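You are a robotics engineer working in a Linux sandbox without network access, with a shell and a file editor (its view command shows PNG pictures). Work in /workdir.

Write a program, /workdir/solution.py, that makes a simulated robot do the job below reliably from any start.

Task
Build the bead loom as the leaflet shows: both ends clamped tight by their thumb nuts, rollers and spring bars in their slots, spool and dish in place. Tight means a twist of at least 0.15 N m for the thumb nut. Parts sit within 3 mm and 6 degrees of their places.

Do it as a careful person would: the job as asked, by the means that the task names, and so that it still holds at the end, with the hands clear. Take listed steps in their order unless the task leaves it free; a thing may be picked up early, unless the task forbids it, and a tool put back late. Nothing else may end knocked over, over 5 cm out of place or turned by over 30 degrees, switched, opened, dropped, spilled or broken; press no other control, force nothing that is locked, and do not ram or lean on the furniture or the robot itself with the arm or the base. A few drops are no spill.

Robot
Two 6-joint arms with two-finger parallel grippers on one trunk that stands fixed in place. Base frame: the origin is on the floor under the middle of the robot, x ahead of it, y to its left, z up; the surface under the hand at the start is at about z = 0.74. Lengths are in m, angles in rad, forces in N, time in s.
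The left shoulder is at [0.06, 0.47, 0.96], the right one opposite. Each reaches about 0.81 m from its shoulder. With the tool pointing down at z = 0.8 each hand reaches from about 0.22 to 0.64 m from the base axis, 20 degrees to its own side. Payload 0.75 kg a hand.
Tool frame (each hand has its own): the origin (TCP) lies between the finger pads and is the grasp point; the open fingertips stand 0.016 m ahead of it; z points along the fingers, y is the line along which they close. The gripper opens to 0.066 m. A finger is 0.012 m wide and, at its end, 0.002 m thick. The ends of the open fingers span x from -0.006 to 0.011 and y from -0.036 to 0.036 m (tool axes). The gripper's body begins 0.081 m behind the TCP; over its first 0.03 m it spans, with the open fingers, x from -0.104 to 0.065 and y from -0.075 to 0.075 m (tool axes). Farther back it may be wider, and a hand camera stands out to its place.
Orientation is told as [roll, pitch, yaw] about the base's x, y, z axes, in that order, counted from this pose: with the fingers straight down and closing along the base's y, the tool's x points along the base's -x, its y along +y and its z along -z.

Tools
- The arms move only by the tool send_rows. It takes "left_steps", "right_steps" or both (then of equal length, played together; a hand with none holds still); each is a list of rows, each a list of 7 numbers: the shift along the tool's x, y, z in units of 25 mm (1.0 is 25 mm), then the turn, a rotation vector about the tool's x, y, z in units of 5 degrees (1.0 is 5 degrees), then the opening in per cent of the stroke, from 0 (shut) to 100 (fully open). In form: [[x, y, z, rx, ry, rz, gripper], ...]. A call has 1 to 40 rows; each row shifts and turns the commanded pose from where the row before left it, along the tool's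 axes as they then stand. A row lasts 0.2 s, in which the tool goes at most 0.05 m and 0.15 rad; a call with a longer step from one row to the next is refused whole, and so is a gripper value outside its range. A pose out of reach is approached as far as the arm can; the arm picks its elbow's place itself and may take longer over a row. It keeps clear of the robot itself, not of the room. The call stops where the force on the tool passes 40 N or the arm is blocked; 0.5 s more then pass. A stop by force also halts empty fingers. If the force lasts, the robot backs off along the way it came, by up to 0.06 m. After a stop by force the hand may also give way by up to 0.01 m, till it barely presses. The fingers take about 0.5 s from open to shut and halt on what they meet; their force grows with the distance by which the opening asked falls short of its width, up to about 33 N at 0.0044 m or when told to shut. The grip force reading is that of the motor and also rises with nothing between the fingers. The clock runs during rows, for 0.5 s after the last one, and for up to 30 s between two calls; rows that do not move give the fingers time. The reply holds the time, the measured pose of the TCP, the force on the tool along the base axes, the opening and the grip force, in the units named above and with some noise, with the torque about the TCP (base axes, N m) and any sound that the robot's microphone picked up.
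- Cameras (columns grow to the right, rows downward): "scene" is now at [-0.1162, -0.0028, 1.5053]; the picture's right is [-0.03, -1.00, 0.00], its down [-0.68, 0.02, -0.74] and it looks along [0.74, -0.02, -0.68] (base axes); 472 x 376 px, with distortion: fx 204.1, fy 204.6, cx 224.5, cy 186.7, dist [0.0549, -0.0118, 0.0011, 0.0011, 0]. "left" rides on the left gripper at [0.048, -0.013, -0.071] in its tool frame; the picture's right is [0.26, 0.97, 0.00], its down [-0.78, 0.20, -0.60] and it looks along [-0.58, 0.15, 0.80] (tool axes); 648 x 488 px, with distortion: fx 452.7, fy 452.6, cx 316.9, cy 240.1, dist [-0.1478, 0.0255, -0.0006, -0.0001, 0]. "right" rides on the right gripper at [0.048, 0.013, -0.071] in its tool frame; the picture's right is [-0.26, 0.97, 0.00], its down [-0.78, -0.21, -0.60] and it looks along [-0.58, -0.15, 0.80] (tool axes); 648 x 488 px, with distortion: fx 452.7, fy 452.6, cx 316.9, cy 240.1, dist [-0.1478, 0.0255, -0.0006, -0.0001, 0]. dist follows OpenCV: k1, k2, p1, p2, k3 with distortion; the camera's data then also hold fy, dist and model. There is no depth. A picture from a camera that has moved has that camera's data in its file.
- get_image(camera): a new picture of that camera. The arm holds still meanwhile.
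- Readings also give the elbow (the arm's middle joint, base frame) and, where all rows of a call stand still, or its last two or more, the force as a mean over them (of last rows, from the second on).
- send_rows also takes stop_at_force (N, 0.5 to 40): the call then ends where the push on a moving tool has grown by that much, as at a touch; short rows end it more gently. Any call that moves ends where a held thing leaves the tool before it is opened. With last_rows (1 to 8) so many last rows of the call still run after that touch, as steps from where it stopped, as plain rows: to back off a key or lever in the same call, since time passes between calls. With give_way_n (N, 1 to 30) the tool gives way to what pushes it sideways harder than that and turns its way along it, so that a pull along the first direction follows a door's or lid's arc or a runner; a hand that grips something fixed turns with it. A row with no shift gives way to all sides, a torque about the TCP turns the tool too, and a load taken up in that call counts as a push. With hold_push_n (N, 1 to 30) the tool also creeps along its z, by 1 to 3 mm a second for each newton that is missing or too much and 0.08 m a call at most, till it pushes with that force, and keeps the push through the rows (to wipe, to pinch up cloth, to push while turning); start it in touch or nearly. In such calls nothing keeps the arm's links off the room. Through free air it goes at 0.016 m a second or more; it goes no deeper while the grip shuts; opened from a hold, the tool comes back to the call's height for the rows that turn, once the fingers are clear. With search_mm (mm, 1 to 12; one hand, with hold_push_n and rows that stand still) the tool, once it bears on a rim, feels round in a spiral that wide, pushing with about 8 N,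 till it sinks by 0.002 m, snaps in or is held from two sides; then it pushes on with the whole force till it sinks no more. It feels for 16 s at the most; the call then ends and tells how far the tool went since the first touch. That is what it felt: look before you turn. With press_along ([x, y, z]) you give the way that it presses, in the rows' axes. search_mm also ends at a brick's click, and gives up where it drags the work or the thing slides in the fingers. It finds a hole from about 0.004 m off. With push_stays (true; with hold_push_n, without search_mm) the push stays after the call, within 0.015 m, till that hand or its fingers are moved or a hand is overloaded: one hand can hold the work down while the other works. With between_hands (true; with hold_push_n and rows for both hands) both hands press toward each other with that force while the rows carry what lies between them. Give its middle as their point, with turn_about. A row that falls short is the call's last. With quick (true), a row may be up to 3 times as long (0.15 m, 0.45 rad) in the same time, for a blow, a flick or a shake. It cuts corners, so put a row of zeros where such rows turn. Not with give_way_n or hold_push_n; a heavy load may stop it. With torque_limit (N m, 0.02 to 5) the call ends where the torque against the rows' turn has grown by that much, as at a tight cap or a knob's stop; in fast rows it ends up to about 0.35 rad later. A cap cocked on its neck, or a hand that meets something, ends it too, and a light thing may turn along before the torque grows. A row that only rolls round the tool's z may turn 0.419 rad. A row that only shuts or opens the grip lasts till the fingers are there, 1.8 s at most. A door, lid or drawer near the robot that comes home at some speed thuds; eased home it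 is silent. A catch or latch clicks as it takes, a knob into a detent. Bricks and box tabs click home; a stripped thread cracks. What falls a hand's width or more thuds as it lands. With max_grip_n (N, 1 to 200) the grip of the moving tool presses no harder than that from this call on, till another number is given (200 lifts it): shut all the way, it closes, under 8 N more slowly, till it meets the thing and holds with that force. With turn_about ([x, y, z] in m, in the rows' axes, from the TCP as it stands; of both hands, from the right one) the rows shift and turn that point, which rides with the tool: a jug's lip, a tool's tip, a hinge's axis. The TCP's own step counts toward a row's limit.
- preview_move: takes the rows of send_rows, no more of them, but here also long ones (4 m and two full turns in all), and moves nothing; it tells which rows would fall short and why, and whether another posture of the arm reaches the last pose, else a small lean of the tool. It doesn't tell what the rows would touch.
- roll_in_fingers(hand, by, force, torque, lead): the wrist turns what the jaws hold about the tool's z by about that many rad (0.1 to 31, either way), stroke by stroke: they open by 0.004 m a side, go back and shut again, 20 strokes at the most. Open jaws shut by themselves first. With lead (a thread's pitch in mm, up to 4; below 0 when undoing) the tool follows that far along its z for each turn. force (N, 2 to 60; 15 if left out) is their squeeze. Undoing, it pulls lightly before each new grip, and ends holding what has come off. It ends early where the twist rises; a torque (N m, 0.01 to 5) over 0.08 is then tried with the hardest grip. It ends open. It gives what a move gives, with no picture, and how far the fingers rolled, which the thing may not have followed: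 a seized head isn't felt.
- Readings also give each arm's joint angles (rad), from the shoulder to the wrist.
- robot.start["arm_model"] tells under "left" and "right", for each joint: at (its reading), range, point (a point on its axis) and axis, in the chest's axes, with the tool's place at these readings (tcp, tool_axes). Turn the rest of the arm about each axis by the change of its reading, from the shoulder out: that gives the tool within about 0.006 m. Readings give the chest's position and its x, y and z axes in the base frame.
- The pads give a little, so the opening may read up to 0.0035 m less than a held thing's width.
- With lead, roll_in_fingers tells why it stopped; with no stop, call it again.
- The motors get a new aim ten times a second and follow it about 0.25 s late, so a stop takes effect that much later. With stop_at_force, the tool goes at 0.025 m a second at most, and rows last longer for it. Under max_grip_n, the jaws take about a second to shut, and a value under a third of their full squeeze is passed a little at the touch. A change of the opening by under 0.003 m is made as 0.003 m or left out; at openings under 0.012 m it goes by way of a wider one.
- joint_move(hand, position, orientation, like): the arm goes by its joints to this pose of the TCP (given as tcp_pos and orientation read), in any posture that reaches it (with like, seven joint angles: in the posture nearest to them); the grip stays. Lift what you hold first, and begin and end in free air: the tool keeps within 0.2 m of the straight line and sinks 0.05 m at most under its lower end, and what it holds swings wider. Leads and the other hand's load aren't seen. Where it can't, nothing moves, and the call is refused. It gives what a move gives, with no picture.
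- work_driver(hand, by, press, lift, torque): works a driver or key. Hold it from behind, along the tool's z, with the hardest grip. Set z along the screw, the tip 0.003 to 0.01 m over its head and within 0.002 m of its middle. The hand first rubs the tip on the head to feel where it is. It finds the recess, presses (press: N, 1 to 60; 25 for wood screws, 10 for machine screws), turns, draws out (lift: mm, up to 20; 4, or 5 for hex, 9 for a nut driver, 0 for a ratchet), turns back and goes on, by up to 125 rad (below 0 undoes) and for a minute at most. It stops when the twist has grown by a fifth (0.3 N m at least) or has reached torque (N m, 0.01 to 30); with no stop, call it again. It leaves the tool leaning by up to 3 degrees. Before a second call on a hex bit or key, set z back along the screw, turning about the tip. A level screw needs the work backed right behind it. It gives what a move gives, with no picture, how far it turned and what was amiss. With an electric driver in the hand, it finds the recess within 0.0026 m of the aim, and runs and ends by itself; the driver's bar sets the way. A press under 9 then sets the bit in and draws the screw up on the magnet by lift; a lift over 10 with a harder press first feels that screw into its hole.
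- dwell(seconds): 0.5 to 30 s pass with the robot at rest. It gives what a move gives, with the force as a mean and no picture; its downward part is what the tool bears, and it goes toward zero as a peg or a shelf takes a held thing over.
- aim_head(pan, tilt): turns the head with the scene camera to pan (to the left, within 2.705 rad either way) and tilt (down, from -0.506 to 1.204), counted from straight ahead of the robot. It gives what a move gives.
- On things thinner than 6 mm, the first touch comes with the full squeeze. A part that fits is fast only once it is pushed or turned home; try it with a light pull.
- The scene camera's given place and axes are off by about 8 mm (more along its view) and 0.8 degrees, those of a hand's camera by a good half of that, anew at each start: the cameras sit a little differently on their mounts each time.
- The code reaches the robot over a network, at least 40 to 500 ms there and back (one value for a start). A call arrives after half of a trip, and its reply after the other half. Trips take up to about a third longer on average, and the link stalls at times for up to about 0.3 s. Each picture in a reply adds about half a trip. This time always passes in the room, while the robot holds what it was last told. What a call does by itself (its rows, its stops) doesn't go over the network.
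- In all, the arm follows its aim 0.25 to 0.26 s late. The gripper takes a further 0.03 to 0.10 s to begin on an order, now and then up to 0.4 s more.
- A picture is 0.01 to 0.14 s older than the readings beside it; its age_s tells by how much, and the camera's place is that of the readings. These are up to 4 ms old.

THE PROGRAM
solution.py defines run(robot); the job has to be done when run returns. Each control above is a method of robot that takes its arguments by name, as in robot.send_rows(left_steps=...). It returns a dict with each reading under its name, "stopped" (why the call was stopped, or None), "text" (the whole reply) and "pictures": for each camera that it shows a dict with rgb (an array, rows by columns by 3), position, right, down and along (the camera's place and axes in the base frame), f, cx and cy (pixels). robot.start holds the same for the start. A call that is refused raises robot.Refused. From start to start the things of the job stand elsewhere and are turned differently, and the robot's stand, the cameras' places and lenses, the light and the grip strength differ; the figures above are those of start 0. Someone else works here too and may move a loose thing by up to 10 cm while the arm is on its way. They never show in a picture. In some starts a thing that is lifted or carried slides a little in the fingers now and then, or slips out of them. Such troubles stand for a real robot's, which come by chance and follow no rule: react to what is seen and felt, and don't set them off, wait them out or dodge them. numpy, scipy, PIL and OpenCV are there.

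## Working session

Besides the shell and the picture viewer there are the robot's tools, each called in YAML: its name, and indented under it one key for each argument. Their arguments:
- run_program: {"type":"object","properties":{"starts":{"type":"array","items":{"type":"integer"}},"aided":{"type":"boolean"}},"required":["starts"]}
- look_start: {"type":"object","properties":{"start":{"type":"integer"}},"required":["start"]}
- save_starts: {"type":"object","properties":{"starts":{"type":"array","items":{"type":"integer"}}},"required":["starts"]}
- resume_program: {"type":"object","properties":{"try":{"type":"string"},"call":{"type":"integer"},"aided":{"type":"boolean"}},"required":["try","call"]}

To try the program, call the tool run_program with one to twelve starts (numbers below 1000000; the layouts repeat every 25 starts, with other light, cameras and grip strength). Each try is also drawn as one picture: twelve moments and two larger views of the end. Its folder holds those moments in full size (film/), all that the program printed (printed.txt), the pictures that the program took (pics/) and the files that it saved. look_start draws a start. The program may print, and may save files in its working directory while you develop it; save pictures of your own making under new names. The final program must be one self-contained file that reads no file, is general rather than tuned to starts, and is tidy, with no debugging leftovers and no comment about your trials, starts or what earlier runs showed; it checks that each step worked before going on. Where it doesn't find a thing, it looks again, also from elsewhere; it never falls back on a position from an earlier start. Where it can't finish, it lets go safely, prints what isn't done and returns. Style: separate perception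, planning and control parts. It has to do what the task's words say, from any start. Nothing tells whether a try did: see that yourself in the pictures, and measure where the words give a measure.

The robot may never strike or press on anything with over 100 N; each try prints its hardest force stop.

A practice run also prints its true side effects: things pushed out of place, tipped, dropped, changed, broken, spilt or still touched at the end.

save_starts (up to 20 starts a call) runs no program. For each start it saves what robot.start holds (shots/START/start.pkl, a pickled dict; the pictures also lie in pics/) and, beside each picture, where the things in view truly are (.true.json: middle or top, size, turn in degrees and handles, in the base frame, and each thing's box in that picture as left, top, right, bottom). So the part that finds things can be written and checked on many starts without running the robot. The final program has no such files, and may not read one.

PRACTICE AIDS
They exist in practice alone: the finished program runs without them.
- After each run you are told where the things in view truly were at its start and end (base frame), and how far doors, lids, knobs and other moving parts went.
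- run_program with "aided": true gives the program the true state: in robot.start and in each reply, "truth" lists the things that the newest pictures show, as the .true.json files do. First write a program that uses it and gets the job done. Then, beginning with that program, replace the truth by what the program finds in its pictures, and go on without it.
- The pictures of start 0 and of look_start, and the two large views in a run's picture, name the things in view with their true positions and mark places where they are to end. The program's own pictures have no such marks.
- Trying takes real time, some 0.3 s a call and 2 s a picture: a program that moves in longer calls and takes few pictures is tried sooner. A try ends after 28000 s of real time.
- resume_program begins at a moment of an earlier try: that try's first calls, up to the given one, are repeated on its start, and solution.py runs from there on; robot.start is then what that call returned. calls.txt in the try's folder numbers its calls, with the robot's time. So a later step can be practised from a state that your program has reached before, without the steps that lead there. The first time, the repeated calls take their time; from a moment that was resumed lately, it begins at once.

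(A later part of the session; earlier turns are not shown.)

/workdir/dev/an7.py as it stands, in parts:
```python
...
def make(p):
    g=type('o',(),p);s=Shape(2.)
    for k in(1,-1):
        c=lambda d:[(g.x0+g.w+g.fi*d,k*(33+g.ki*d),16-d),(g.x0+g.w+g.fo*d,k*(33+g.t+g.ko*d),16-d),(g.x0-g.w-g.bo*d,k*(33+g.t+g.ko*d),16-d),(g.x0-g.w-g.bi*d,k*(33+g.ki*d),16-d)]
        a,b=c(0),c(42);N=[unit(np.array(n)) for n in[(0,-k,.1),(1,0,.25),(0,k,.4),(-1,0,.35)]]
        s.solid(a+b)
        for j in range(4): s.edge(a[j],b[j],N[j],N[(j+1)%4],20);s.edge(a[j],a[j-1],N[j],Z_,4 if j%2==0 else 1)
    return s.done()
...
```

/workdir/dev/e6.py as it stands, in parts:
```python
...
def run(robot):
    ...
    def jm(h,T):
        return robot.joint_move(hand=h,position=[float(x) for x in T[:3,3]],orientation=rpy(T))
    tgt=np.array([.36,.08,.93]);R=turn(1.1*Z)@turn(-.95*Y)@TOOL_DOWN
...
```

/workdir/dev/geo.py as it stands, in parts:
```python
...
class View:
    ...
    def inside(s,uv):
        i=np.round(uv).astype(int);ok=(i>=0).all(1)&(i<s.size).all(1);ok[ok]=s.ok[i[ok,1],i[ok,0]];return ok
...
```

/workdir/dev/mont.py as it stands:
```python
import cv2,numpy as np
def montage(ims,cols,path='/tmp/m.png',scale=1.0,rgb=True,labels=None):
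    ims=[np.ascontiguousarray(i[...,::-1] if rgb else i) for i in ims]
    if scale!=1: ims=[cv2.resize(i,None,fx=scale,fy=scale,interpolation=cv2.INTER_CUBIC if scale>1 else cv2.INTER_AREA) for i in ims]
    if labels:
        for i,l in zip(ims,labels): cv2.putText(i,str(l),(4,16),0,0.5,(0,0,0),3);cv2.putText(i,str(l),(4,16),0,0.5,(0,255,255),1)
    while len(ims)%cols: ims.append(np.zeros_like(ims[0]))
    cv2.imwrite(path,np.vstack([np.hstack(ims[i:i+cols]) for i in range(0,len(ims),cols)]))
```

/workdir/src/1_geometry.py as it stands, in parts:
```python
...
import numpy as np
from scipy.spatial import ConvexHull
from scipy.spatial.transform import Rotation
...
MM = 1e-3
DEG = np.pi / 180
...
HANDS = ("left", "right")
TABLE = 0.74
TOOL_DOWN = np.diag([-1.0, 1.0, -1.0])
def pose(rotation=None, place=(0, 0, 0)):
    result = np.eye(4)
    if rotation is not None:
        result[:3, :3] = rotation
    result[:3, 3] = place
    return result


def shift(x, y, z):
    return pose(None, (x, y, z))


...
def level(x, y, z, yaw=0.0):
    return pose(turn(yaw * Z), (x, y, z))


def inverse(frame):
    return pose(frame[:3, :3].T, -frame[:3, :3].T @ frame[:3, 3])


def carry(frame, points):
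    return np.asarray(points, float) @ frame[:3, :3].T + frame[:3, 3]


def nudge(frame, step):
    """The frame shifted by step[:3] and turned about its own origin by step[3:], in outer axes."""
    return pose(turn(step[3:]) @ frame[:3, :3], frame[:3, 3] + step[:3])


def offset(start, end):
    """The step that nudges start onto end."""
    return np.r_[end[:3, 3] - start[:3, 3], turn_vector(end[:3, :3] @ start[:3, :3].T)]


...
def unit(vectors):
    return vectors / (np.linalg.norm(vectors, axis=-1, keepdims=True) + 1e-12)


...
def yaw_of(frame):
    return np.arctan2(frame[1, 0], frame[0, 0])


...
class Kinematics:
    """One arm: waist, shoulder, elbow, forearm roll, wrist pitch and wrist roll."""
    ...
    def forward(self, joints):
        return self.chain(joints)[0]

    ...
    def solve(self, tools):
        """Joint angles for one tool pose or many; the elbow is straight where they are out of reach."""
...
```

View /tmp/m.png

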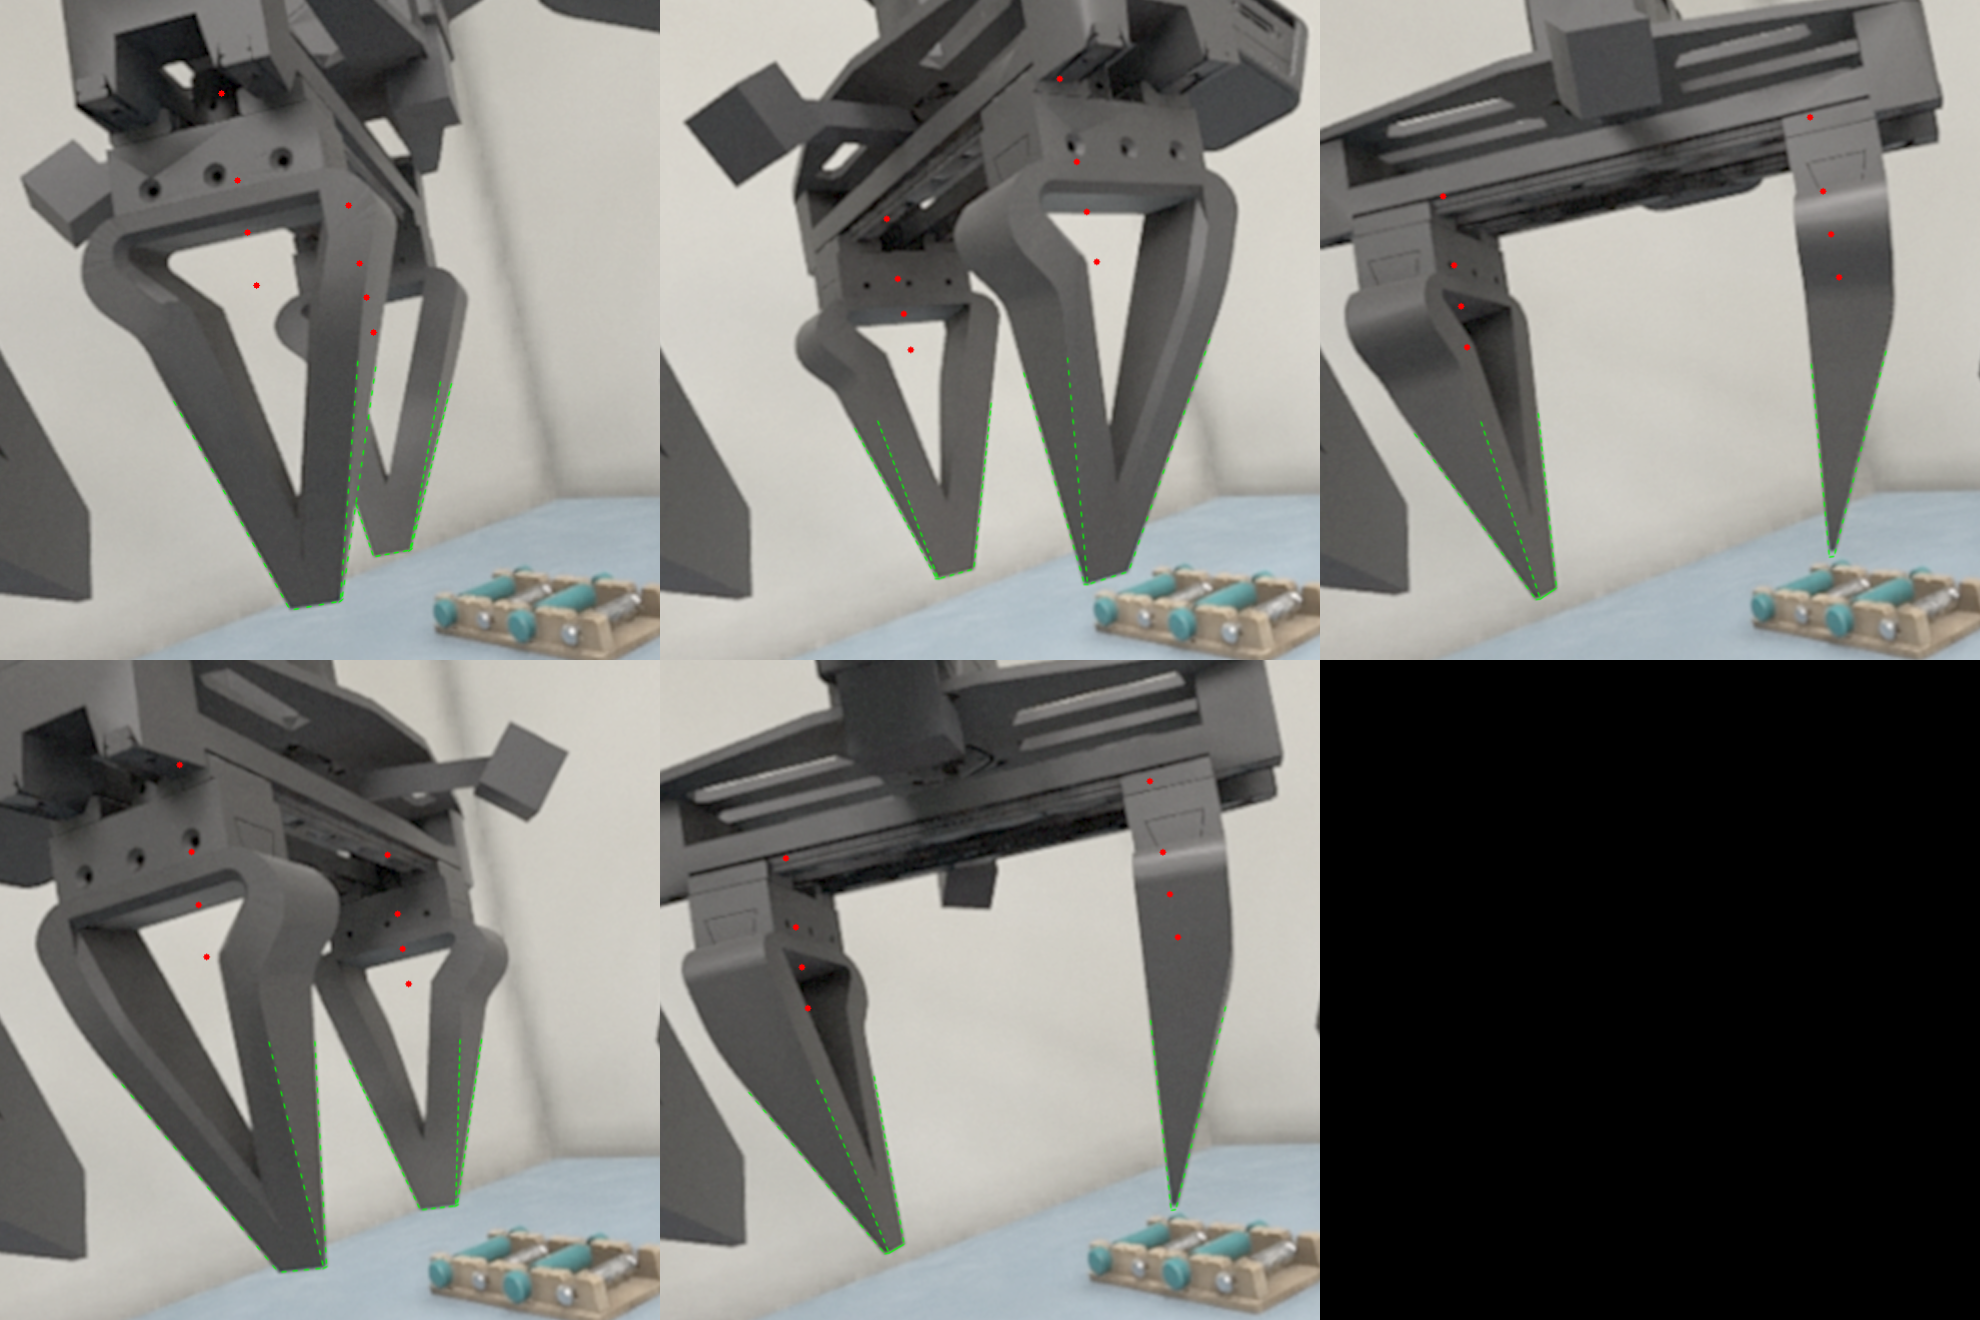

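```bash
cd /workdir; cat > src/2_models.py <<'E'


# ---------------------------------------------------------------------------------------------
# Models: drawings of the parts and of the gripper
# ---------------------------------------------------------------------------------------------

OUT, IN, UP, DOWN = (1, 0), (-1, 0), (0, 1), (0, -1)


class Shape:
    """Edges to match in pictures, convex solids that hide and collide, and their paint."""

    def __init__(self, spacing):
        self.spacing = spacing
        self.edges, self.limbs, self.corners, self.planes, self.paints = [], [], [], [], []

    def steps(self, length, least=1):
        count = max(least, round(abs(length) / self.spacing))
        return (np.arange(count) + 0.5) / count

    def edge(self, start, end, first, second):
        """A straight edge between two faces with these normals."""
        start, end = np.array(start, float), np.array(end, float)
        for share in self.steps(np.linalg.norm(end - start)):
            self.edges.append(np.r_[(start + share * (end - start)) * MM, unit(end - start), first, second])

    def ring(self, radius, height, first, second, centre=(0, 0)):
        """A round edge; the normals of its faces are given as (outward, upward)."""
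        for angle in 2 * np.pi * self.steps(2 * np.pi * radius, 12):
            out = np.array([np.cos(angle), np.sin(angle), 0])
            self.edges.append(np.r_[(np.r_[centre, height] + radius * out) * MM, np.cross(Z, out),
                                    first[0] * out + first[1] * Z, second[0] * out + second[1] * Z])

    def solid(self, paint, points):
        hull = ConvexHull(np.array(points, float) * MM)
        self.corners.append(hull.points[hull.vertices])
        self.planes.append(np.unique(hull.equations.round(6), axis=0))
        self.paints.append(paint)

    def box(self, paint, xs, ys, zs):
        self.solid(paint, list(itertools.product(xs, ys, zs)))

    def cylinder(self, paint, radius, low, high, centre=(0, 0), outline=1.0):
        """An upright cylinder; outline is the density of the samples on its sides."""
        self.solid(paint, [(centre[0] + radius * np.cos(a), centre[1] + radius * np.sin(a), z)
                           for a in np.arange(16) * np.pi / 8 for z in (low, high)])
        for share in self.steps(outline * (high - low)) if outline else ():
            self.limbs.append(np.r_[centre, low + share * (high - low), radius] * MM)

    def slab(self, paint, half_x, half_y, height, corner, lower_edges=True):
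        self.box(paint, (-half_x, half_x), (-half_y, half_y), (0, height - 0.2))
        for side in (1, -1):
            for z, normal in [(height, Z), (0, -Z)][:1 + lower_edges]:
                x, y = half_x - corner, half_y - corner
                self.edge((-x, side * half_y, z), (x, side * half_y, z), side * Y, normal)
                self.edge((side * half_x, -y, z), (side * half_x, y, z), side * X, normal)

    def cheeks(self, paint, posts, foot, inner, outer):
        """Two slotted walls. Each post is (left, right, top, height of the floor to its right)."""
        bevel, profile = 1.9, [(posts[0][0], foot)]
        pieces = []
        for (left, right, top, floor), following in zip(posts, posts[1:] + [None]):
            cap = [(left, top - bevel), (left + bevel, top), (right - bevel, top), (right, top - bevel)]
            profile += cap + [(right, floor)]
            pieces.append(cap + [(left, foot - 1), (right, foot - 1)])
            if following and following[0] > right:
                profile.append((following[0], floor))
                pieces.append(list(itertools.product((right, following[0]), (foot - 1, floor))))
        profile = np.array([p for p, before in zip(profile, [None] + profile) if p != before])
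        along = unit(np.diff(profile, axis=0))
        normals = np.c_[-along[:, 1], 0 * along[:, 0], along[:, 0]]
        for side in (1, -1):
            for y, facing in ((side * outer, side * Y), (side * inner, -side * Y)):
                for start, end, normal in zip(profile, profile[1:], normals):
                    self.edge((start[0], y, start[1]), (end[0], y, end[1]), normal, facing)
            for (x, z), first, second in zip(profile[1:], normals, normals[1:]):
                self.edge((x, side * outer, z), (x, side * inner, z), first, second)
            self.edge((posts[0][0], side * inner, foot), (posts[-1][1], side * inner, foot), -side * Y, -side * Y)
            for piece in pieces:
                self.solid(paint, [(x, side * y, z) for x, z in piece for y in (inner, outer)])

    def finish(self):
        self.edges = np.reshape(self.edges, (-1, 12))
        self.limbs = np.reshape(self.limbs, (-1, 4))
        most = max(len(planes) for planes in self.planes)
        self.planes = np.array([np.resize(planes, (most, 4)) for planes in self.planes])
        self.hull = np.vstack(self.corners)
        self.middle = (self.hull.min(0) + self.hull.max(0)) / 2
        self.radius = np.linalg.norm(self.hull - self.middle, axis=1).max()
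        self.outline = np.vstack([self.hull, self.edges[:, :3]])
        self.sample_skin()
        return self

    def sample_skin(self, count=300):
        triangles, paints = [], []
        for corners, paint in zip(self.corners, self.paints):
            faces = corners[ConvexHull(corners).simplices]
            triangles += list(faces)
            paints += [paint] * len(faces)
        triangles, chance = np.array(triangles), np.random.default_rng(0)
        areas = np.linalg.norm(np.cross(*(triangles[:, 1:] - triangles[:, :1]).swapaxes(0, 1)), axis=1)
        picks = chance.choice(len(areas), count, p=areas / areas.sum())
        points = (chance.dirichlet([1, 1, 1], count)[:, :, None] * triangles[picks]).sum(1)
        outside = self.gap(points) > -0.1 * MM
        self.skin, self.skin_paints = points[outside], np.array(paints)[picks][outside]

    def gap(self, points):
        """A lower bound on the distance of each point from the solids; negative inside."""
        return (np.tensordot(points, self.planes[..., :3], (-1, -1)) + self.planes[..., 3]).max(-1).min(-1)

    def hides(self, points, eye, grown=-0.2 * MM):
        near = np.tensordot(points, self.planes[..., :3], (-1, -1)) + self.planes[..., 3] - grown
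        far = self.planes[..., :3] @ eye + self.planes[..., 3] - grown
        crossing = near / (near - far + 1e-15)
        enters = np.where((near > 0) & (far <= 0), crossing, 0).max(-1)
        leaves = np.where((near <= 0) & (far > 0), crossing, 1).min(-1)
        return ((enters < leaves) & ~((near > 0) & (far > 0)).any(-1)).any(-1)

    def contour(self, eye):
        """Points and directions of the edges that can be seen from eye."""
        points, along, first, second = np.split(self.edges, 4, axis=1)
        sight = unit(eye - points)
        facing = np.maximum((sight * first).sum(1), (sight * second).sum(1)) > 0.02
        points, along = [points[facing]], [along[facing]]
        away = eye[:2] - self.limbs[:, :2]
        half = np.arccos(np.minimum(1, self.limbs[:, 3] / (np.linalg.norm(away, axis=1) + 1e-9)))
        for side in (1, -1):
            angle = np.arctan2(away[:, 1], away[:, 0]) + side * half
            rim = self.limbs[:, :3] + self.limbs[:, 3:] * np.c_[np.cos(angle), np.sin(angle), 0 * angle]
            points.append(rim[half > 0])
            along.append(np.tile(Z, (len(points[-1]), 1)))
        points, along = np.vstack(points), np.vstack(along)
        free = ~self.hides(points, eye)
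        return points[free], along[free]


def draw_board():
    shape = Shape(5.0)
    shape.slab("walnut", 168, 60, 20, 8, lower_edges=False)
    pins = [((64, 0), 42.2, "brass"), ((-64, 0), 42.2, "brass"), ((124, 0), 28.9, "brass"),
            ((-124, 0), 28.9, "brass"), ((0, 36), 46.2, "brass")]
    for centre, top, paint in pins:
        shape.cylinder(paint, 2.75, 20, top - 0.5, centre, outline=2)
        shape.ring(2.1, top, UP, UP, centre)
        shape.ring(2.75, 20, OUT, OUT, centre)
    shape.ring(25.3, 19, IN, IN, (0, -26))
    return shape.finish()


def draw_end():
    shape = Shape(3.0)
    shape.slab("beech", 56, 28.95, 9.5, 3)
    for x in (-38, 22):
        shape.ring(3.2, 8.5, IN, UP, (x, 0))
    posts = [(-1.75, 6.65, 62.7, 52.65), (13.5, 26, 62.7, 37.6), (26, 37.7, 39.5, 25.5), (46.6, 55.1, 39.5, 9.5)]
    shape.cheeks("beech", posts, 9.5, 21.15, 28.8)
    return shape.finish()


def draw_rack(foot=4, top=24, floor=12, inner=21.15, outer=28.8, wide=4.45, narrow=3.45, reach=19, half=34):
    shape = Shape(4.0)
    shape.slab("card", 78, half, foot, 4, lower_edges=False)
    posts = []
    for x, slot in zip((-57, -19, 19, 57), (wide, narrow, wide, narrow)):
        posts += [(x - reach, x - slot, top, floor), (x + slot, x + reach, top, top - 1.9)]
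    posts[-1] = posts[-1][:3] + (foot,)
    shape.cheeks("card", posts, foot, inner, outer)
    return shape.finish()


def draw_nut():
    shape = Shape(1.5)
    shape.cylinder("brass", 12.85, 5.6, 13.4)
    shape.cylinder("brass", 8, 0, 5.6, outline=0)
    shape.ring(12.5, 14, OUT, UP)
    shape.ring(12.85, 5.6, OUT, DOWN)
    shape.ring(3.28, 14, IN, UP)
    shape.ring(3.28, 0, IN, DOWN)
    return shape.finish()


def draw_spool():
    shape = Shape(1.5)
    shape.cylinder("yarn", 13.4, 3, 31)
    for side in (1, -1):
        shape.cylinder("beech", 14, 17 + 14 * side, 17 + 16.3 * side)
        shape.ring(14, 17 + 16.3 * side, OUT, (0, side))
        shape.ring(14, 17 + 14.2 * side, OUT, OUT)
        shape.ring(13.5, 17 + 12.3 * side, OUT, OUT)
        shape.ring(3.3, 17 + 16.2 * side, IN, (0, side))
    return shape.finish()


def draw_dish():
    shape = Shape(2.5)
    shape.cylinder("china", 24.9, 0, 21.4)
    shape.ring(25, 21.4, OUT, UP)
    shape.ring(21.8, 22, IN, UP)
    shape.ring(24.9, 0.6, OUT, DOWN)
    return shape.finish()


def draw_rod(paint, body, shoulder, neck, knob, start, end):
    """A roller or a spring bar along z: radii of body, neck and knobs, and where they meet."""
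    shape = Shape(1.5)
    shape.cylinder(paint, body, -shoulder, shoulder)
    for side in (1, -1):
        shape.cylinder(paint, neck, side * shoulder, side * start)
        shape.cylinder(paint, knob, side * start, side * end)
        shape.ring(body, side * shoulder, OUT, (0, side))
        shape.ring(knob, side * start, OUT, (0, -side))
        shape.ring(knob, side * end, OUT, (0, side))
    return shape.finish()


def draw_gripper(width, x0=3.5, half=4.9, thick=2.3, front=0.2, back=0.367, inner=0.102, outer=0.426, tip=16, y0=-0.15):
    """The gripper in its tool frame, with the fingers that many metres apart."""
    shape = Shape(1.5)
    for side in (1, -1):
        def section(depth):
            xs = (x0 + half + front * depth, x0 - half - back * depth)
            ys = (inner * depth, thick + outer * depth)
            return [np.array([x, side * (width / MM / 2 + y0 + y), tip - depth]) for x in xs for y in ys]
        shape.solid("black", section(0) + section(54))
        knuckle = [(x, side * (width / MM / 2 + y), z) for x in (-26, 27) for y in (7, 27) for z in (-50, -80)]
        shape.solid("black", section(54) + knuckle)
        shape.edge(section(0)[0], section(0)[2], -side * Y, -side * Y)
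        shape.edge(section(0)[2], section(40)[2], -side * Y, -side * Y)
        shape.edge(section(0)[1], section(25)[1], X, X)
    return shape.finish()


def draw_housing():
    shape = Shape(1.0)
    shape.box("black", (-32, 32), (-76, 76), (-125, -79))
    shape.box("black", (30, 66), (-26, 26), (-100, -64))
    shape.box("black", (-105, -30), (-26, 26), (-160, -92))
    return shape.finish()


SHAPES = {"board": draw_board(), "end": draw_end(), "rack": draw_rack(), "nut": draw_nut(),
          "spool": draw_spool(), "dish": draw_dish(),
          "roller": draw_rod("teal", 7, 19.6, 4, 9, 30.3, 38.3),
          "bar": draw_rod("steel", 5.5, 19, 3, 6, 30.8, 34)}
HOUSING = draw_housing()
E
cat > src/3_perception.py <<'E'


# ---------------------------------------------------------------------------------------------
# Perception: pictures, model fitting and the calibration of the arms
# ---------------------------------------------------------------------------------------------

# Warmth and greenness of each paint as against the table, and their spreads.
PAINTS = {"table": (0.0, 0.0, 0.11, 0.06), "walnut": (0.88, -0.015, 0.3, 0.05),
          "beech": (0.85, 0.045, 0.33, 0.055), "card": (0.6, 0.015, 0.2, 0.06),
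          "brass": (1.25, 0.32, 0.6, 0.19), "yarn": (0.72, -1.0, 0.45, 0.75),
          "china": (0.31, 0.005, 0.18, 0.05), "teal": (-0.58, 0.36, 0.42, 0.2),
          "steel": (0.25, -0.005, 0.17, 0.07)}
MARGIN = np.array([30, 22])


class View:
    """An undistorted picture of a hand camera."""

    def __init__(self, picture):
        height, width = picture["rgb"].shape[:2]
        self.focal = picture["f"]
        self.size = np.array([width, height]) + 2 * MARGIN
        self.centre = np.array([picture["cx"], picture["cy"]]) + MARGIN
        lens = np.array([[picture["f"], 0, picture["cx"]], [0, picture["fy"], picture["cy"]], [0, 0, 1]])
        ideal = np.array([[self.focal, 0, self.centre[0]], [0, self.focal, self.centre[1]], [0, 0, 1]])
        columns, rows = cv2.initUndistortRectifyMap(lens, np.array(picture["dist"], float), None, ideal,
                                                    tuple(map(int, self.size)), cv2.CV_32FC1)
        rgb = cv2.remap(picture["rgb"], columns, rows, cv2.INTER_CUBIC, borderMode=cv2.BORDER_REPLICATE)
        self.image = cv2.GaussianBlur(rgb.astype(np.float32), (0, 0), 0.6)
        self.covered = (columns > 2) & (columns < width - 3) & (rows > 2) & (rows < height - 3)
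        self.clear = self.covered
        red, green, blue = np.moveaxis(np.log(cv2.GaussianBlur(self.image, (0, 0), 0.9) + 2), 2, 0)
        self.warmth, self.greenness = red - blue, green - (red + blue) / 2
        left, _, right = np.linalg.svd(np.array([picture["right"], picture["down"], picture["along"]]).T)
        self.told = self.camera = pose(left @ right, picture["position"])
        self.tool, self.gripper, self.tint, self.maps = None, None, (0.0, 0.0), {}

    def place(self, tool, mount, gripper, tint):
        """Says where the camera truly was, and masks the fingers."""
        self.tool, self.camera, self.gripper, self.tint, self.maps = tool, tool @ mount, gripper, tint, {}
        mask = np.zeros(self.covered.shape, np.uint8)
        for corners in gripper.corners:
            ends = carry(inverse(mount), corners)
            points = np.linspace(ends[:, None], ends[None], 12).reshape(-1, 3)
            points = points[points[:, 2] > 4 * MM]
            if len(points) > 2:
                pixels = self.focal * points[:, :2] / points[:, 2:] + self.centre
                cv2.fillConvexPoly(mask, cv2.convexHull(pixels.astype(np.int32)), 1)
        self.clear = self.covered & (cv2.dilate(mask, np.ones((9, 9), np.uint8)) == 0)
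        return self

    def table_tint(self):
        """The table's colour in this camera: bluer than the grey fingers."""
        light = self.image.mean(2)
        grey = np.median(self.warmth[self.covered & (light < np.percentile(light, 15))])
        table = self.clear & (light > 70) & (np.abs(self.warmth - grey + 0.23) < 0.12)
        if table.mean() < 0.03:
            return grey - 0.21, 0.02
        return np.median(self.warmth[table]), np.median(self.greenness[table])

    def paint(self, name):
        """How well each pixel matches a paint, from 0 to 1."""
        if name not in self.maps:
            warm, green, warm_spread, green_spread = PAINTS[name]
            off = (((self.warmth - self.tint[0] - warm) / warm_spread) ** 2
                   + ((self.greenness - self.tint[1] - green) / green_spread) ** 2)
            self.maps[name] = (1 / (1 + off ** 3)).astype(np.float32)
        return self.maps[name]

    def pixels(self, points):
        seen = carry(inverse(self.camera), points)
        return self.focal * seen[..., :2] / np.maximum(seen[..., 2:], 1e-4) + self.centre

    def ground(self, pixels, height):
        """Where the lines of sight through these pixels meet a level plane."""
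        flat = (np.asarray(pixels, float) - self.centre) / self.focal
        rays = np.concatenate([flat, np.ones(flat.shape[:-1] + (1,))], -1) @ self.camera[:3, :3].T
        return self.camera[:3, 3] + rays * (height - self.camera[2, 3]) / np.minimum(rays[..., 2:], -1e-3)

    def look_up(self, layer, pixels):
        index = np.clip(np.round(pixels), 0, self.size - 1).astype(int)
        return layer[index[..., 1], index[..., 0]]

    def find_edges(self, pixels, normals, reach, paint):
        """For each pixel the offset along its normal of the likeliest edge, and its strength."""
        steps = np.arange(-reach - 3, reach + 3.01, 0.5)

        def profile(layer, sideways):
            grid = (pixels + sideways * normals[:, ::-1] * [1, -1])[:, None] + steps[:, None] * normals[:, None]
            return cv2.remap(layer, grid.astype(np.float32), None, cv2.INTER_LINEAR,
                             borderMode=cv2.BORDER_REPLICATE)

        colours = sum(profile(self.image, sideways) for sideways in (-1.5, 0, 1.5)) / 3
        change = colours[:, 2:] - colours[:, :-2]
        light = change.mean(2, keepdims=True)
        strength = cv2.GaussianBlur(np.sqrt((light ** 2).sum(2) + 2 * ((change - light) ** 2).sum(2)), (5, 1), 1)
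        before, here, after = strength[:, 2:-4], strength[:, 3:-3], strength[:, 4:-2]
        painted = profile(paint, 0)
        sides = painted[:, :-8], painted[:, 8:]
        liking = 0.4 + 0.3 * np.maximum(*sides) + 0.6 * np.abs(sides[0] - sides[1])
        steps = steps[4:-4]
        merit = ((here >= before) & (here > after)) * np.sqrt(here) * liking * np.exp(-(steps / reach) ** 2)
        best = np.arange(len(pixels)), merit.argmax(1)
        curve = np.minimum(before[best] - 2 * here[best] + after[best], -1e-6)
        found = merit[best] > 0
        return found * (steps[best[1]] + 0.25 * (before[best] - after[best]) / curve), found * here[best]


class Guess:
    """An expected pose with its spread: three shifts and three turns along the given axes."""

    def __init__(self, frame, shifts, turns, axes=None):
        self.frame = frame
        self.spread = np.r_[np.broadcast_to(shifts, 3), np.broadcast_to(turns, 3)]
        self.axes = np.kron(np.eye(2), np.eye(3) if axes is None else axes)
        self.information = self.axes @ np.diag(self.spread ** -2) @ self.axes.T


def resting(frame, sideways, yaw, slack=1.0):
    """A guess for a thing that rests on something level."""
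    return Guess(frame, (sideways, sideways, 0.5 * MM * slack), (0.25 * DEG * slack, 0.25 * DEG * slack, yaw))


class Match:
    """A fitted pose: the share of edges that agree, of paint that agrees, and of the thing in sight."""

    def __init__(self, frame, edges=0.0, paint=0.0, sight=0.0, information=None):
        self.frame, self.edges, self.paint, self.sight, self.information = frame, edges, paint, sight, information
        self.merit = edges * (0.3 + 0.7 * paint) * min(1.0, sight / 0.5) ** 0.25


class Fitter:
    """Fits one shape in one view. Blockers are (shape, pose) pairs that may stand in front of it."""

    def __init__(self, view, shape, blockers=(), held=False):
        self.view, self.shape = view, shape
        self.blockers = list(blockers) + [(view.gripper, view.tool)] * held
        self.mask = view.covered if held else view.clear
        paints = set(shape.skin_paints) & set(PAINTS)
        self.paint = np.max([view.paint(name) for name in paints] or [np.ones_like(view.warmth)], 0)
        self.chance = np.random.default_rng(0)

    def in_sight(self, points):
        free = self.view.look_up(self.mask, self.view.pixels(points))
        eye = self.view.camera[:3, 3]
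        for shape, frame in self.blockers:
            middle, rays = carry(frame, shape.middle) - eye, unit(points - eye)
            near = free & (np.linalg.norm(np.cross(rays, middle), axis=1) < shape.radius)
            if near.any():
                back = inverse(frame)
                free[near] = ~shape.hides(carry(back, points[near]), carry(back, eye))
        return free

    def refine(self, frame, guess, reaches):
        """Robust Gauss-Newton on the edges, searched within a shrinking reach in pixels."""
        view, camera = self.view, self.view.camera
        for reach in reaches:
            points, along = self.shape.contour(carry(inverse(frame), camera[:3, 3]))
            free = self.in_sight(carry(frame, points))
            if free.sum() < 15:
                return Match(frame)
            points, along = points[free], along[free]
            pixels = view.pixels(carry(frame, points))
            normals = unit(view.pixels(carry(frame, points + 1e-4 * along)) - pixels)[:, ::-1] * [-1, 1]
            offsets, strength = view.find_edges(pixels, normals, reach, self.paint)
            targets, trust = pixels + offsets[:, None] * normals, np.clip((strength - 2) / 5, 0, 1)
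            for _ in range(4):
                world = carry(frame, points)
                seen = carry(inverse(camera), world)
                errors = ((targets - view.pixels(world)) * normals).sum(1)
                weights = trust / (1 + (errors / (0.3 * reach)) ** 2) ** 2 * 11 * min(1, 40 / len(points))
                slope = np.c_[normals, -(normals * seen[:, :2]).sum(1) / seen[:, 2]] * view.focal / seen[:, 2:]
                slope = slope @ camera[:3, :3].T
                jacobian = np.c_[slope, np.cross(world - frame[:3, 3], slope)]
                information = jacobian.T @ (jacobian * weights[:, None])
                pull = jacobian.T @ (weights * errors) + guess.information @ offset(frame, guess.frame)
                frame = nudge(frame, np.linalg.solve(information + guess.information, pull))
        return Match(frame, np.mean(trust * (np.abs(errors) < 1.2)), self.painted(frame), free.mean(), information)

    def painted(self, frame):
        """The share of the visible skin that has its own paint."""
        skin, paints = carry(frame, self.shape.skin), self.shape.skin_paints
        free = self.in_sight(skin) & ~self.shape.hides(self.shape.skin, carry(inverse(frame), self.view.camera[:3, 3]))
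        shares = [self.view.look_up(self.view.paint(name), self.view.pixels(skin[free & (paints == name)]))
                  for name in set(paints) & set(PAINTS)]
        return float(np.concatenate(shares).mean()) if shares and free.any() else 1.0

    def rough(self, guess, count):
        """The best few distinct poses by paint alone, from samples that close in on them."""
        evidence = cv2.GaussianBlur((2 * self.paint - 1) * self.view.clear, (0, 0), 1.5)
        skin = self.shape.skin[:120]
        steps = self.chance.normal(size=(1200, 6))
        for scale in (0.3, 0.15, 0.07, 0.03, 0):
            moves = (steps * guess.spread) @ guess.axes.T
            turns = Rotation.from_rotvec(moves[:, 3:]).as_matrix() @ guess.frame[:3, :3]
            points = skin @ turns.swapaxes(1, 2) + (guess.frame[:3, 3] + moves[:, :3])[:, None]
            merit = self.view.look_up(evidence, self.view.pixels(points)).mean(1) - 0.004 * (steps ** 2).sum(1)
            best = []
            while len(best) < count and merit.max() > -np.inf:
                best.append(merit.argmax())
                apart = np.linalg.norm(points[:, :20] - points[best[-1], :20], axis=2).mean(1)
                merit[apart < 0.2 * self.shape.radius] = -np.inf
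            kept = steps[best]
            steps = np.vstack([kept, np.repeat(kept, 150, 0) + scale * self.chance.normal(size=(150 * len(kept), 6))])
        return [nudge(guess.frame, moves[index]) for index in best]

    def match(self, guess, tries=4, enough=0.7):
        """The best fit near a guess."""
        span = guess.spread[:3].max() + guess.spread[3:].max() * self.shape.radius * 0.3
        span *= self.view.focal / np.linalg.norm(guess.frame[:3, 3] - self.view.camera[:3, 3])
        reaches = [reach for reach in (14, 9) if reach < span] + [6, 4, 3, 2, 2]
        best = self.refine(guess.frame, guess, reaches)
        if best.merit < enough:
            for frame in self.rough(guess, tries):
                best = max(best, self.refine(frame, guess, reaches), key=lambda match: match.merit)
        for _ in range(tries):
            if not 0.15 < best.merit < enough:
                break
            jolt = np.minimum(guess.spread, [2 * MM] * 3 + [3 * DEG] * 3) * self.chance.normal(size=6)
            again = self.refine(nudge(best.frame, guess.axes @ jolt), guess, (7, 5, 3, 2, 2))
            best = max(best, again, key=lambda match: match.merit)
        return best
E
cat > dev/lib.py <<'E'
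import sys,pickle,time,json,glob
sys.path.insert(0,'/workdir/dev')
from mont import montage
for f in sorted(glob.glob('/workdir/src/[1-4]_*.py')): exec(compile(open(f).read(),f,'exec'))
np.set_printoptions(precision=2,suppress=True,linewidth=180)
def reading(r,h): return pose(Rotation.from_euler('xyz',r[h+'_orientation']).as_matrix()@TOOL_DOWN,r[h+'_tcp_pos'])
def drawfit(v,shape,T,im=None,scale=1,col=(0,255,0),ft=None):
    if im is None: im=np.uint8(np.clip(cv2.resize(v.image,None,fx=scale,fy=scale,interpolation=cv2.INTER_CUBIC),0,255))
    P,A=shape.contour(carry(inverse(T),v.camera[:3,3]));W=carry(T,P);uv=v.pixels(W);d=unit(v.pixels(carry(T,P+1e-4*A))-uv)
    ok=ft.in_sight(W) if ft else v.look_up(v.covered,uv)
    for u,t in zip((uv[ok]+.5)*scale-.5,d[ok]*1.1*scale): cv2.line(im,tuple(np.int32((u-t)*16)),tuple(np.int32((u+t)*16)),col,1,cv2.LINE_AA,4)
    return im
def bundle(fitters,Ts,guesses,make,par,free,iters=3):
    from scipy.optimize import least_squares
    from scipy.spatial import cKDTree
    par=dict(par);Ts=list(Ts);nf=len(free)
    for it in range(iters):
        sh=make(**par);dsh=[make(**{**par,k:par[k]+.002}) for k in free];data=[]
        for i,f in enumerate(fitters):
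            f.shape=sh;v=f.view;Ts[i]=T=f.refine(Ts[i],guesses[i],(4,3,2)).frame;eye=carry(inverse(T),v.camera[:3,3])
            P,A=sh.contour(eye);ok=f.in_sight(carry(T,P));P,A=P[ok],A[ok];dP=[]
            for d in dsh:
                Q=d.contour(eye)[0];dd,j=cKDTree(Q).query(P);dP.append((Q[j]-P)*(dd<1e-5*5)[:,None]/.002)
            uv=v.pixels(carry(T,P));n=unit(v.pixels(carry(T,P+1e-4*A))-uv)[:,::-1]*[-1,1];off,st=v.find_edges(uv,n,4,f.paint)
            data.append((P,np.array(dP),uv+off[:,None]*n,n,np.sqrt(np.clip((st-2)/5,0,1))))
        def res(x):
            o=[x[:nf]*.3]
            for i,(P,dP,tg,n,w) in enumerate(data):
                T=nudge(Ts[i],x[nf+6*i:][:6]*1e-3);g=guesses[i]
                o+=[w*((tg-fitters[i].view.pixels(carry(T,P+np.tensordot(x[:nf],dP,1))))*n).sum(1),g.axes.T@offset(g.frame,T)/g.spread*.5]
            return np.concatenate(o)
        r=least_squares(res,np.zeros(nf+6*len(Ts)),loss='cauchy',f_scale=.6,max_nfev=20)
        for k,d in zip(free,r.x): par[k]+=d
        Ts=[nudge(T,r.x[nf+6*i:][:6]*1e-3) for i,T in enumerate(Ts)]
    print({k:round(float(x),3) for k,x in par.items()},'med %.2f'%np.median(np.abs(r.fun)))
    return par,Ts
E
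cat > dev/an8.py <<'E'
from lib import *
from scipy.optimize import least_squares
G=draw_gripper(.066)
def mountfit(v,M0,G=G):
    v.camera=M0;v.clear=v.covered;f=Fitter(v,G);rng=np.random.default_rng(0);best=Match(np.eye(4))
    g=Guess(np.eye(4),6*MM,.4*DEG)
    for k in range(30):
        m=f.refine(shift(*rng.normal(0,.004*(k>0),3)),g,(30,20,12,8,5,3,2));best=max(best,m,key=lambda m:m.merit)
        if best.edges>.9: break
    return inverse(best.frame)@M0,best.edges,k
if __name__=='__main__':
  E=[];t0=time.time()
  for s in range(25):
    d=pickle.load(open(f'shots/{s}/start.pkl','rb'))
    for h in HANDS:
        v=View(d['pictures'][h]);M0=inverse(reading(d,h))@v.told;M,q,k=mountfit(v,M0);E.append(np.r_[offset(M0,M)*[1e3,1e3,1e3,57,57,57],q,k])
  E=np.array(E);g=E[:,6]>.9;print(time.time()-t0,g.sum(),E[g].mean(0),E[g].std(0));print(E[~g])
E
python3 dev/an8.py
```

```text
2.7484731674194336 49 [ 0.27  0.48 -1.14 -0.04  0.1  -0.01  1.    0.94] [4.18 2.48 4.67 0.28 0.2  0.26 0.   3.11]
[[-2.71  2.96 -2.52 -0.18  0.47 -1.88  0.6  29.  ]]
```

```bash
cd /workdir; sed -i 's/^from scipy.spatial import ConvexHull/from scipy.optimize import least_squares\nfrom scipy.spatial import ConvexHull/' src/1_geometry.py; cat >> src/3_perception.py <<'E'


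def find_mount(view, told):
    """The camera's place on the gripper, from the outline of the open fingers; None if unclear."""
    view.camera = told
    fitter, guess = Fitter(view, draw_gripper(0.066)), Guess(np.eye(4), 6 * MM, 0.4 * DEG)
    for _ in range(30):
        match = fitter.refine(shift(*fitter.chance.normal(0, 4 * MM, 3)), guess, (30, 20, 12, 8, 5, 3, 2))
        if match.edges > 0.9:
            return inverse(match.frame) @ told
    return None


class Calibration:
    """Where one arm's tool and camera truly are, given what its motors read."""

    # Joint offsets, shift and tilt of the shoulder, shift and turn of the camera.
    SPREAD = np.r_[[0.8 * DEG] * 3, [2 * DEG] * 3, [4 * MM] * 3, [0.15 * DEG] * 2, [0.3 * MM] * 3, [0.2 * DEG] * 3]

    def __init__(self, hand, mount):
        self.kinematics = Kinematics(hand)
        self.first_mount = mount
        self.assume(np.zeros(len(self.SPREAD)))

    def assume(self, scaled):
        self.scaled, values = scaled, scaled * self.SPREAD
        self.offsets, shoulder = values[:6], shift(*self.kinematics.shoulder)
        self.base = nudge(shoulder, np.r_[values[6:11], 0]) @ inverse(shoulder)
        self.mount = nudge(self.first_mount, values[11:])

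    def tool(self, joints):
        return self.base @ self.kinematics.forward(joints + self.offsets)

    def joints(self, tools):
        return self.kinematics.solve(inverse(self.base) @ tools) - self.offsets


class Sighting:
    """A free fit of a thing that lay level at a known height; equal keys mean it lay unmoved."""

    def __init__(self, view, match, key, height):
        self.hand, self.joints, self.key, self.height = view.hand, view.joints, key, height
        self.frame, self.seen = match.frame, inverse(view.camera) @ match.frame
        lever = np.eye(6)
        lever[:3, 3:] = np.cross(Z * 0 + np.eye(3), match.frame[:3, 3] - view.camera[:3, 3]).T
        wobble = lever @ np.diag(np.square([0.2 * MM] * 3 + [0.07 * DEG] * 3)) @ lever.T
        self.weight = np.linalg.cholesky(np.linalg.inv(np.linalg.inv(match.information) + wobble)).T


def calibrate(calibrations, sightings):
    """Adjusts the calibrations till the sightings agree; returns the sightings' misfits."""
    keys = {sighting.key: sighting.frame for sighting in sightings}
    count = len(Calibration.SPREAD)

    def misfits(values):
        for index, hand in enumerate(HANDS):
            calibrations[hand].assume(values[count * index:][:count].copy())
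        places = dict(zip(keys, values[2 * count:].reshape(-1, 3) * [MM, MM, DEG]))
        errors = [values[:2 * count]]
        for sighting in sightings:
            arm, (x, y, yaw) = calibrations[sighting.hand], places[sighting.key]
            error = sighting.weight @ offset(level(x, y, sighting.height, yaw),
                                             arm.tool(sighting.joints) @ arm.mount @ sighting.seen)
            errors.append(error / (1 + error @ error / 40) ** 0.35)
        return np.concatenate(errors)

    start = [calibrations[hand].scaled for hand in HANDS]
    start += [np.r_[frame[:2, 3] / MM, yaw_of(frame) / DEG] for frame in keys.values()]
    solution = least_squares(misfits, np.concatenate(start), method="lm")
    return np.linalg.norm(misfits(solution.x)[2 * count:].reshape(-1, 6), axis=1)


def blobs(view, paint, height, least_area):
    """Places on the table of the patches of one paint that cover at least that area."""
    mask = cv2.morphologyEx(((view.paint(paint) > 0.5) & view.clear).astype(np.uint8), cv2.MORPH_OPEN, np.ones((3, 3)))
    count, labels, stats, _ = cv2.connectedComponentsWithStats(mask)
    found = []
    for label in np.flatnonzero(stats[1:, cv2.CC_STAT_AREA] > 40) + 1:
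        places = view.ground(np.argwhere(labels == label)[:, ::-1], height)
        areas = (np.linalg.norm(places - view.camera[:3, 3], axis=1) / view.focal) ** 2
        if areas.sum() > least_area and areas.max() < (0.9 / view.focal) ** 2:
            found.append((areas.sum(), np.average(places, 0, areas), places))
    return sorted(found, key=lambda blob: -blob[0])
E
cat >> dev/lib.py <<'E'
def mkview(pic,h,told,cal,width=.066,tint=None):
    v=View(pic);v.hand=h;v.joints=cal.kinematics.solve(v.told@inverse(told));v.place(cal.tool(v.joints),cal.mount,draw_gripper(width),(0,0))
    v.tint=tint or v.table_tint();return v
def replace(v,cal): return v.place(cal.tool(v.joints),cal.mount,v.gripper,v.tint)
E
cat > dev/an9.py <<'E'
from lib import *
def load(name):
    d=pickle.load(open(f'runs/{name}/log.pkl','rb'))
    if name.startswith('005'): return [('left',l['pic'],l['read']) for l in d[12:19]]
    if name.startswith('006'): return [('left',l['pic'],l['read']) for l in d[1] if l['tag']=='rand']
    return [(l['h'],l['pic'],l['read']) for l in d[1] if l['tag']=='board']
out={}
for name in('005_start3','006_start4','006_start29','007_start9'):
    L=load(name);told={};cal={};t0=time.time()
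    for h in HANDS:
        Lh=[l for l in L if l[0]==h] or L;told[h]=inverse(reading(Lh[0][2],Lh[0][0]))@View(Lh[0][1]).told
        Ms=[m for m in(find_mount(View(l[1]),told[h]) for l in Lh[:4]) if m is not None];cal[h]=Calibration(h,Ms[0])
        print(name,h,len(Ms),np.array([offset(Ms[0],m) for m in Ms]).std(0)*[1e3,1e3,1e3,57,57,57])
    V=[mkview(p,h,told[h],cal[h]) for h,p,r in L];S=[];qs=[];B=None
    for v in V:
        f=Fitter(v,SHAPES['board'])
        if B is None: c=blobs(v,'walnut',TABLE+.02,.008)[0][1];g=resting(level(c[0],c[1],TABLE),.04,np.pi,14)
        else: g=resting(B,.02,.08,14)
        m=f.match(g);qs.append([m.edges,m.paint,m.sight])
        if m.merit>.55: S.append(Sighting(v,m,0,TABLE));B=level(*m.frame[:2,3],TABLE,yaw_of(m.frame))
    print(np.array(qs).T,time.time()-t0)
    for sp in(.3,5):
        Calibration.SPREAD[11:14]=sp*MM;Calibration.SPREAD[14:]=(.2 if sp<1 else .6)*DEG
        for c in cal.values(): c.assume(c.scaled*0)
        t0=time.time();e=calibrate(cal,S);print('sp',sp,'misfit',e.round(1),'%.1fs'%(time.time()-t0))
        for h in set(l[0] for l in L): print('   ',h,cal[h].scaled*Calibration.SPREAD/np.r_[[DEG]*6,[MM]*3,[DEG]*2,[MM]*3,[DEG]*3])
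        if sp<1: out[name]=(told,{h:(c.first_mount,c.scaled) for h,c in cal.items()})
pickle.dump(out,open('/tmp/cal.pkl','wb'))
E
python3 dev/an9.py
```

```text
005_start3 left 4 [0.   0.02 0.01 0.01 0.   0.01]
005_start3 right 4 [0.   0.02 0.01 0.01 0.   0.01]
[[0.41 0.33 0.43 0.55 0.12 0.78 0.84]
 [0.86 0.86 0.89 0.65 0.77 0.76 0.67]
 [0.78 0.62 0.69 0.57 0.83 0.91 0.74]] 1.9880690574645996
sp 0.3 misfit [1.4 1.3] 0.1s
    left [ 0.02  0.26 -0.11  1.89  1.   -2.53  0.    0.    0.05 -0.06  0.02  0.18 -0.01 -0.   -0.04 -0.31 -0.04]
sp 5 misfit [0.5 0.4] 0.1s
    left [ 0.   -0.08  0.19  1.86  1.1  -0.92  0.    0.   -0.6  -0.03  0.03  1.9   3.04  0.91 -0.11 -0.42 -0.13]
006_start4 left 4 [0.01 0.03 0.02 0.01 0.01 0.01]
006_start4 right 4 [0.01 0.03 0.02 0.01 0.01 0.01]
[[0.86 0.84 0.86 0.8  0.62 0.57 0.68 0.76 0.75 0.81 0.85 0.58 0.52 0.63 0.72 0.65 0.82 0.61 0.52 0.72 0.7  0.6  0.84 0.84 0.8  0.99]
 [0.72 0.48 0.71 0.75 0.75 0.83 0.84 0.85 0.8  0.73 0.72 0.74 0.85 0.74 0.77 0.7  0.65 0.87 0.81 0.88 0.57 0.53 0.78 0.74 0.74 0.4 ]
 [0.97 0.83 0.97 0.88 0.54 0.79 0.82 0.95 0.71 0.8  0.94 0.64 0.71 0.54 0.9  0.93 0.81 0.64 0.82 0.94 0.94 0.91 0.87 0.97 0.84 0.48]] 6.616177320480347
sp 0.3 misfit [1.8 1.  1.2 1.8 0.6 1.7 0.8 0.9 1.5 1.6 6.8 1.6 1.  2.1 1.9 3. ] 0.8s
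    left [-0.04 -0.25 -0.05  0.06 -1.92  0.83  0.    0.    0.25 -0.    0.12  0.72  0.07 -0.03  0.23 -0.16 -0.06]
sp 5 misfit [1.9 1.  1.2 1.8 0.6 1.6 0.7 0.8 1.4 1.9 6.8 1.5 0.9 2.  1.7 2.6] 1.0s
    left [-0.04 -0.3  -0.01  0.07 -1.92  0.73  0.    0.    0.3   0.03  0.13  1.05  0.29 -0.01  0.25 -0.21  0.06]
006_start29 left 4 [0.02 0.04 0.02 0.01 0.01 0.02]
006_start29 right 4 [0.02 0.04 0.02 0.01 0.01 0.02]
[[0.44 0.84 0.82 0.78 0.72 0.64 0.64 0.74 0.73 0.79 0.82 0.58 0.51 0.59 0.67 0.62 0.79 0.59 0.58 0.46 0.8  0.8  0.84 0.64 0.79 0.99]
 [0.67 0.55 0.74 0.8  0.77 0.84 0.83 0.85 0.81 0.8  0.75 0.71 0.84 0.73 0.85 0.72 0.86 0.84 0.83 0.82 0.65 0.66 0.79 0.73 0.79 0.5 ]
 [0.98 0.83 0.97 0.89 0.54 0.8  0.78 0.96 0.69 0.82 0.97 0.61 0.71 0.55 0.9  0.93 0.82 0.66 0.75 0.92 0.91 0.88 0.89 0.97 0.84 0.5 ]] 6.659728050231934
sp 0.3 misfit [4.6 1.9 1.4 2.1 1.3 1.3 1.1 1.9 1.  1.1 1.8 1.1 1.7 1.6 0.9 0.8 3.5] 1.0s
    left [ 0.06  0.01 -0.16  0.02 -2.04  0.68  0.    0.    1.81 -0.03  0.07  1.05 -0.22  0.12  0.22 -0.31  0.01]
sp 5 misfit [4.1 1.8 1.6 1.8 1.7 2.3 1.  1.8 0.9 1.2 1.6 1.3 1.5 1.6 0.7 1.  3. ] 0.9s
    left [ 0.03 -0.1  -0.04  0.04 -2.06  0.62  0.    0.    2.41  0.01  0.1   1.38 -0.21  0.76  0.23 -0.36  0.06]
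007_start9 left 4 [0.03 0.04 0.05 0.02 0.02 0.01]
007_start9 right 4 [0.02 0.02 0.02 0.01 0.01 0.01]
[[0.44 0.32 0.35 0.84 0.46 0.58 0.47 0.36 0.48 0.3 ]
 [0.65 0.74 0.95 0.83 0.83 0.89 0.82 0.71 0.81 0.9 ]
 [1.   0.52 0.96 0.91 0.78 0.81 0.66 0.87 0.63 0.59]] 3.042269229888916
sp 0.3 misfit [0.3] 0.1s
    right [0. 0. 0. 0. 0. 0. 0. 0. 0. 0. 0. 0. 0. 0. 0. 0. 0.]
    left [ 0.   -0.2  -0.16 -5.86 -0.11 -2.64  0.    0.    0.77 -0.03  0.03 -0.   -0.   -0.    0.07  0.01 -0.03]
sp 5 misfit [0.3] 0.1s
    right [-0.  0.  0.  0.  0.  0.  0.  0.  0.  0.  0.  0.  0.  0.  0.  0.  0.]
    left [ 0.   -0.15 -0.12 -5.28 -0.17 -2.38  0.    0.    0.54 -0.03  0.03 -0.28 -0.07 -0.8   0.57  0.11 -0.21]
```

```bash
cd /workdir; cat > dev/an10.py <<'E'
from lib import *
exec(open('dev/an9.py').read().split('out={}')[0])
out=pickle.load(open('/tmp/cal.pkl','rb'));ims=[];lab=[]
for name,idx in(('005_start3',range(7)),('007_start9',range(10)),('006_start29',(0,5,11,12,17,19,23))):
    L=load(name);told,c=out[name];cal={h:Calibration(h,c[h][0]) for h in c}
    for i in idx:
        h,p,r=L[i];v=mkview(p,h,told[h],cal[h]);f=Fitter(v,SHAPES['board']);t0=time.time()
        c0=blobs(v,'walnut',TABLE+.02,.008)[0][1];m=f.match(resting(level(c0[0],c0[1],TABLE),.04,np.pi,14))
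        ims.append(drawfit(v,f.shape,m.frame,ft=f));lab.append('%s %d e%.2f p%.2f s%.2f %.1fs'%(name[:3],i,m.edges,m.paint,m.sight,time.time()-t0))
print(lab)
montage(ims[:12],4,labels=lab[:12],scale=.7)
E
python3 dev/an10.py
```

```text
['005 0 e0.41 p0.86 s0.78 0.2s', '005 1 e0.33 p0.86 s0.62 0.2s', '005 2 e0.43 p0.89 s0.69 0.2s', '005 3 e0.55 p0.65 s0.57 0.2s', '005 4 e0.12 p0.77 s0.83 0.2s', '005 5 e0.78 p0.76 s0.91 0.2s', '005 6 e0.53 p0.64 s0.77 0.2s', '007 0 e0.44 p0.65 s1.00 0.2s', '007 1 e0.32 p0.74 s0.52 0.2s', '007 2 e0.35 p0.95 s0.96 0.2s', '007 3 e0.84 p0.83 s0.91 0.2s', '007 4 e0.77 p0.86 s0.82 0.2s', '007 5 e0.36 p0.92 s0.98 0.2s', '007 6 e0.55 p0.86 s0.68 0.2s', '007 7 e0.80 p0.86 s0.91 0.2s', '007 8 e0.58 p0.82 s0.65 0.2s', '007 9 e0.42 p0.95 s0.56 0.2s', '006 0 e0.44 p0.67 s0.98 0.2s', '006 5 e0.44 p0.85 s0.81 0.2s', '006 11 e0.37 p0.71 s0.63 0.2s', '006 12 e0.27 p0.90 s0.77 0.2s', '006 17 e0.41 p0.83 s0.70 0.2s', '006 19 e0.70 p0.86 s0.93 0.2s', '006 23 e0.64 p0.73 s0.97 0.2s']
```

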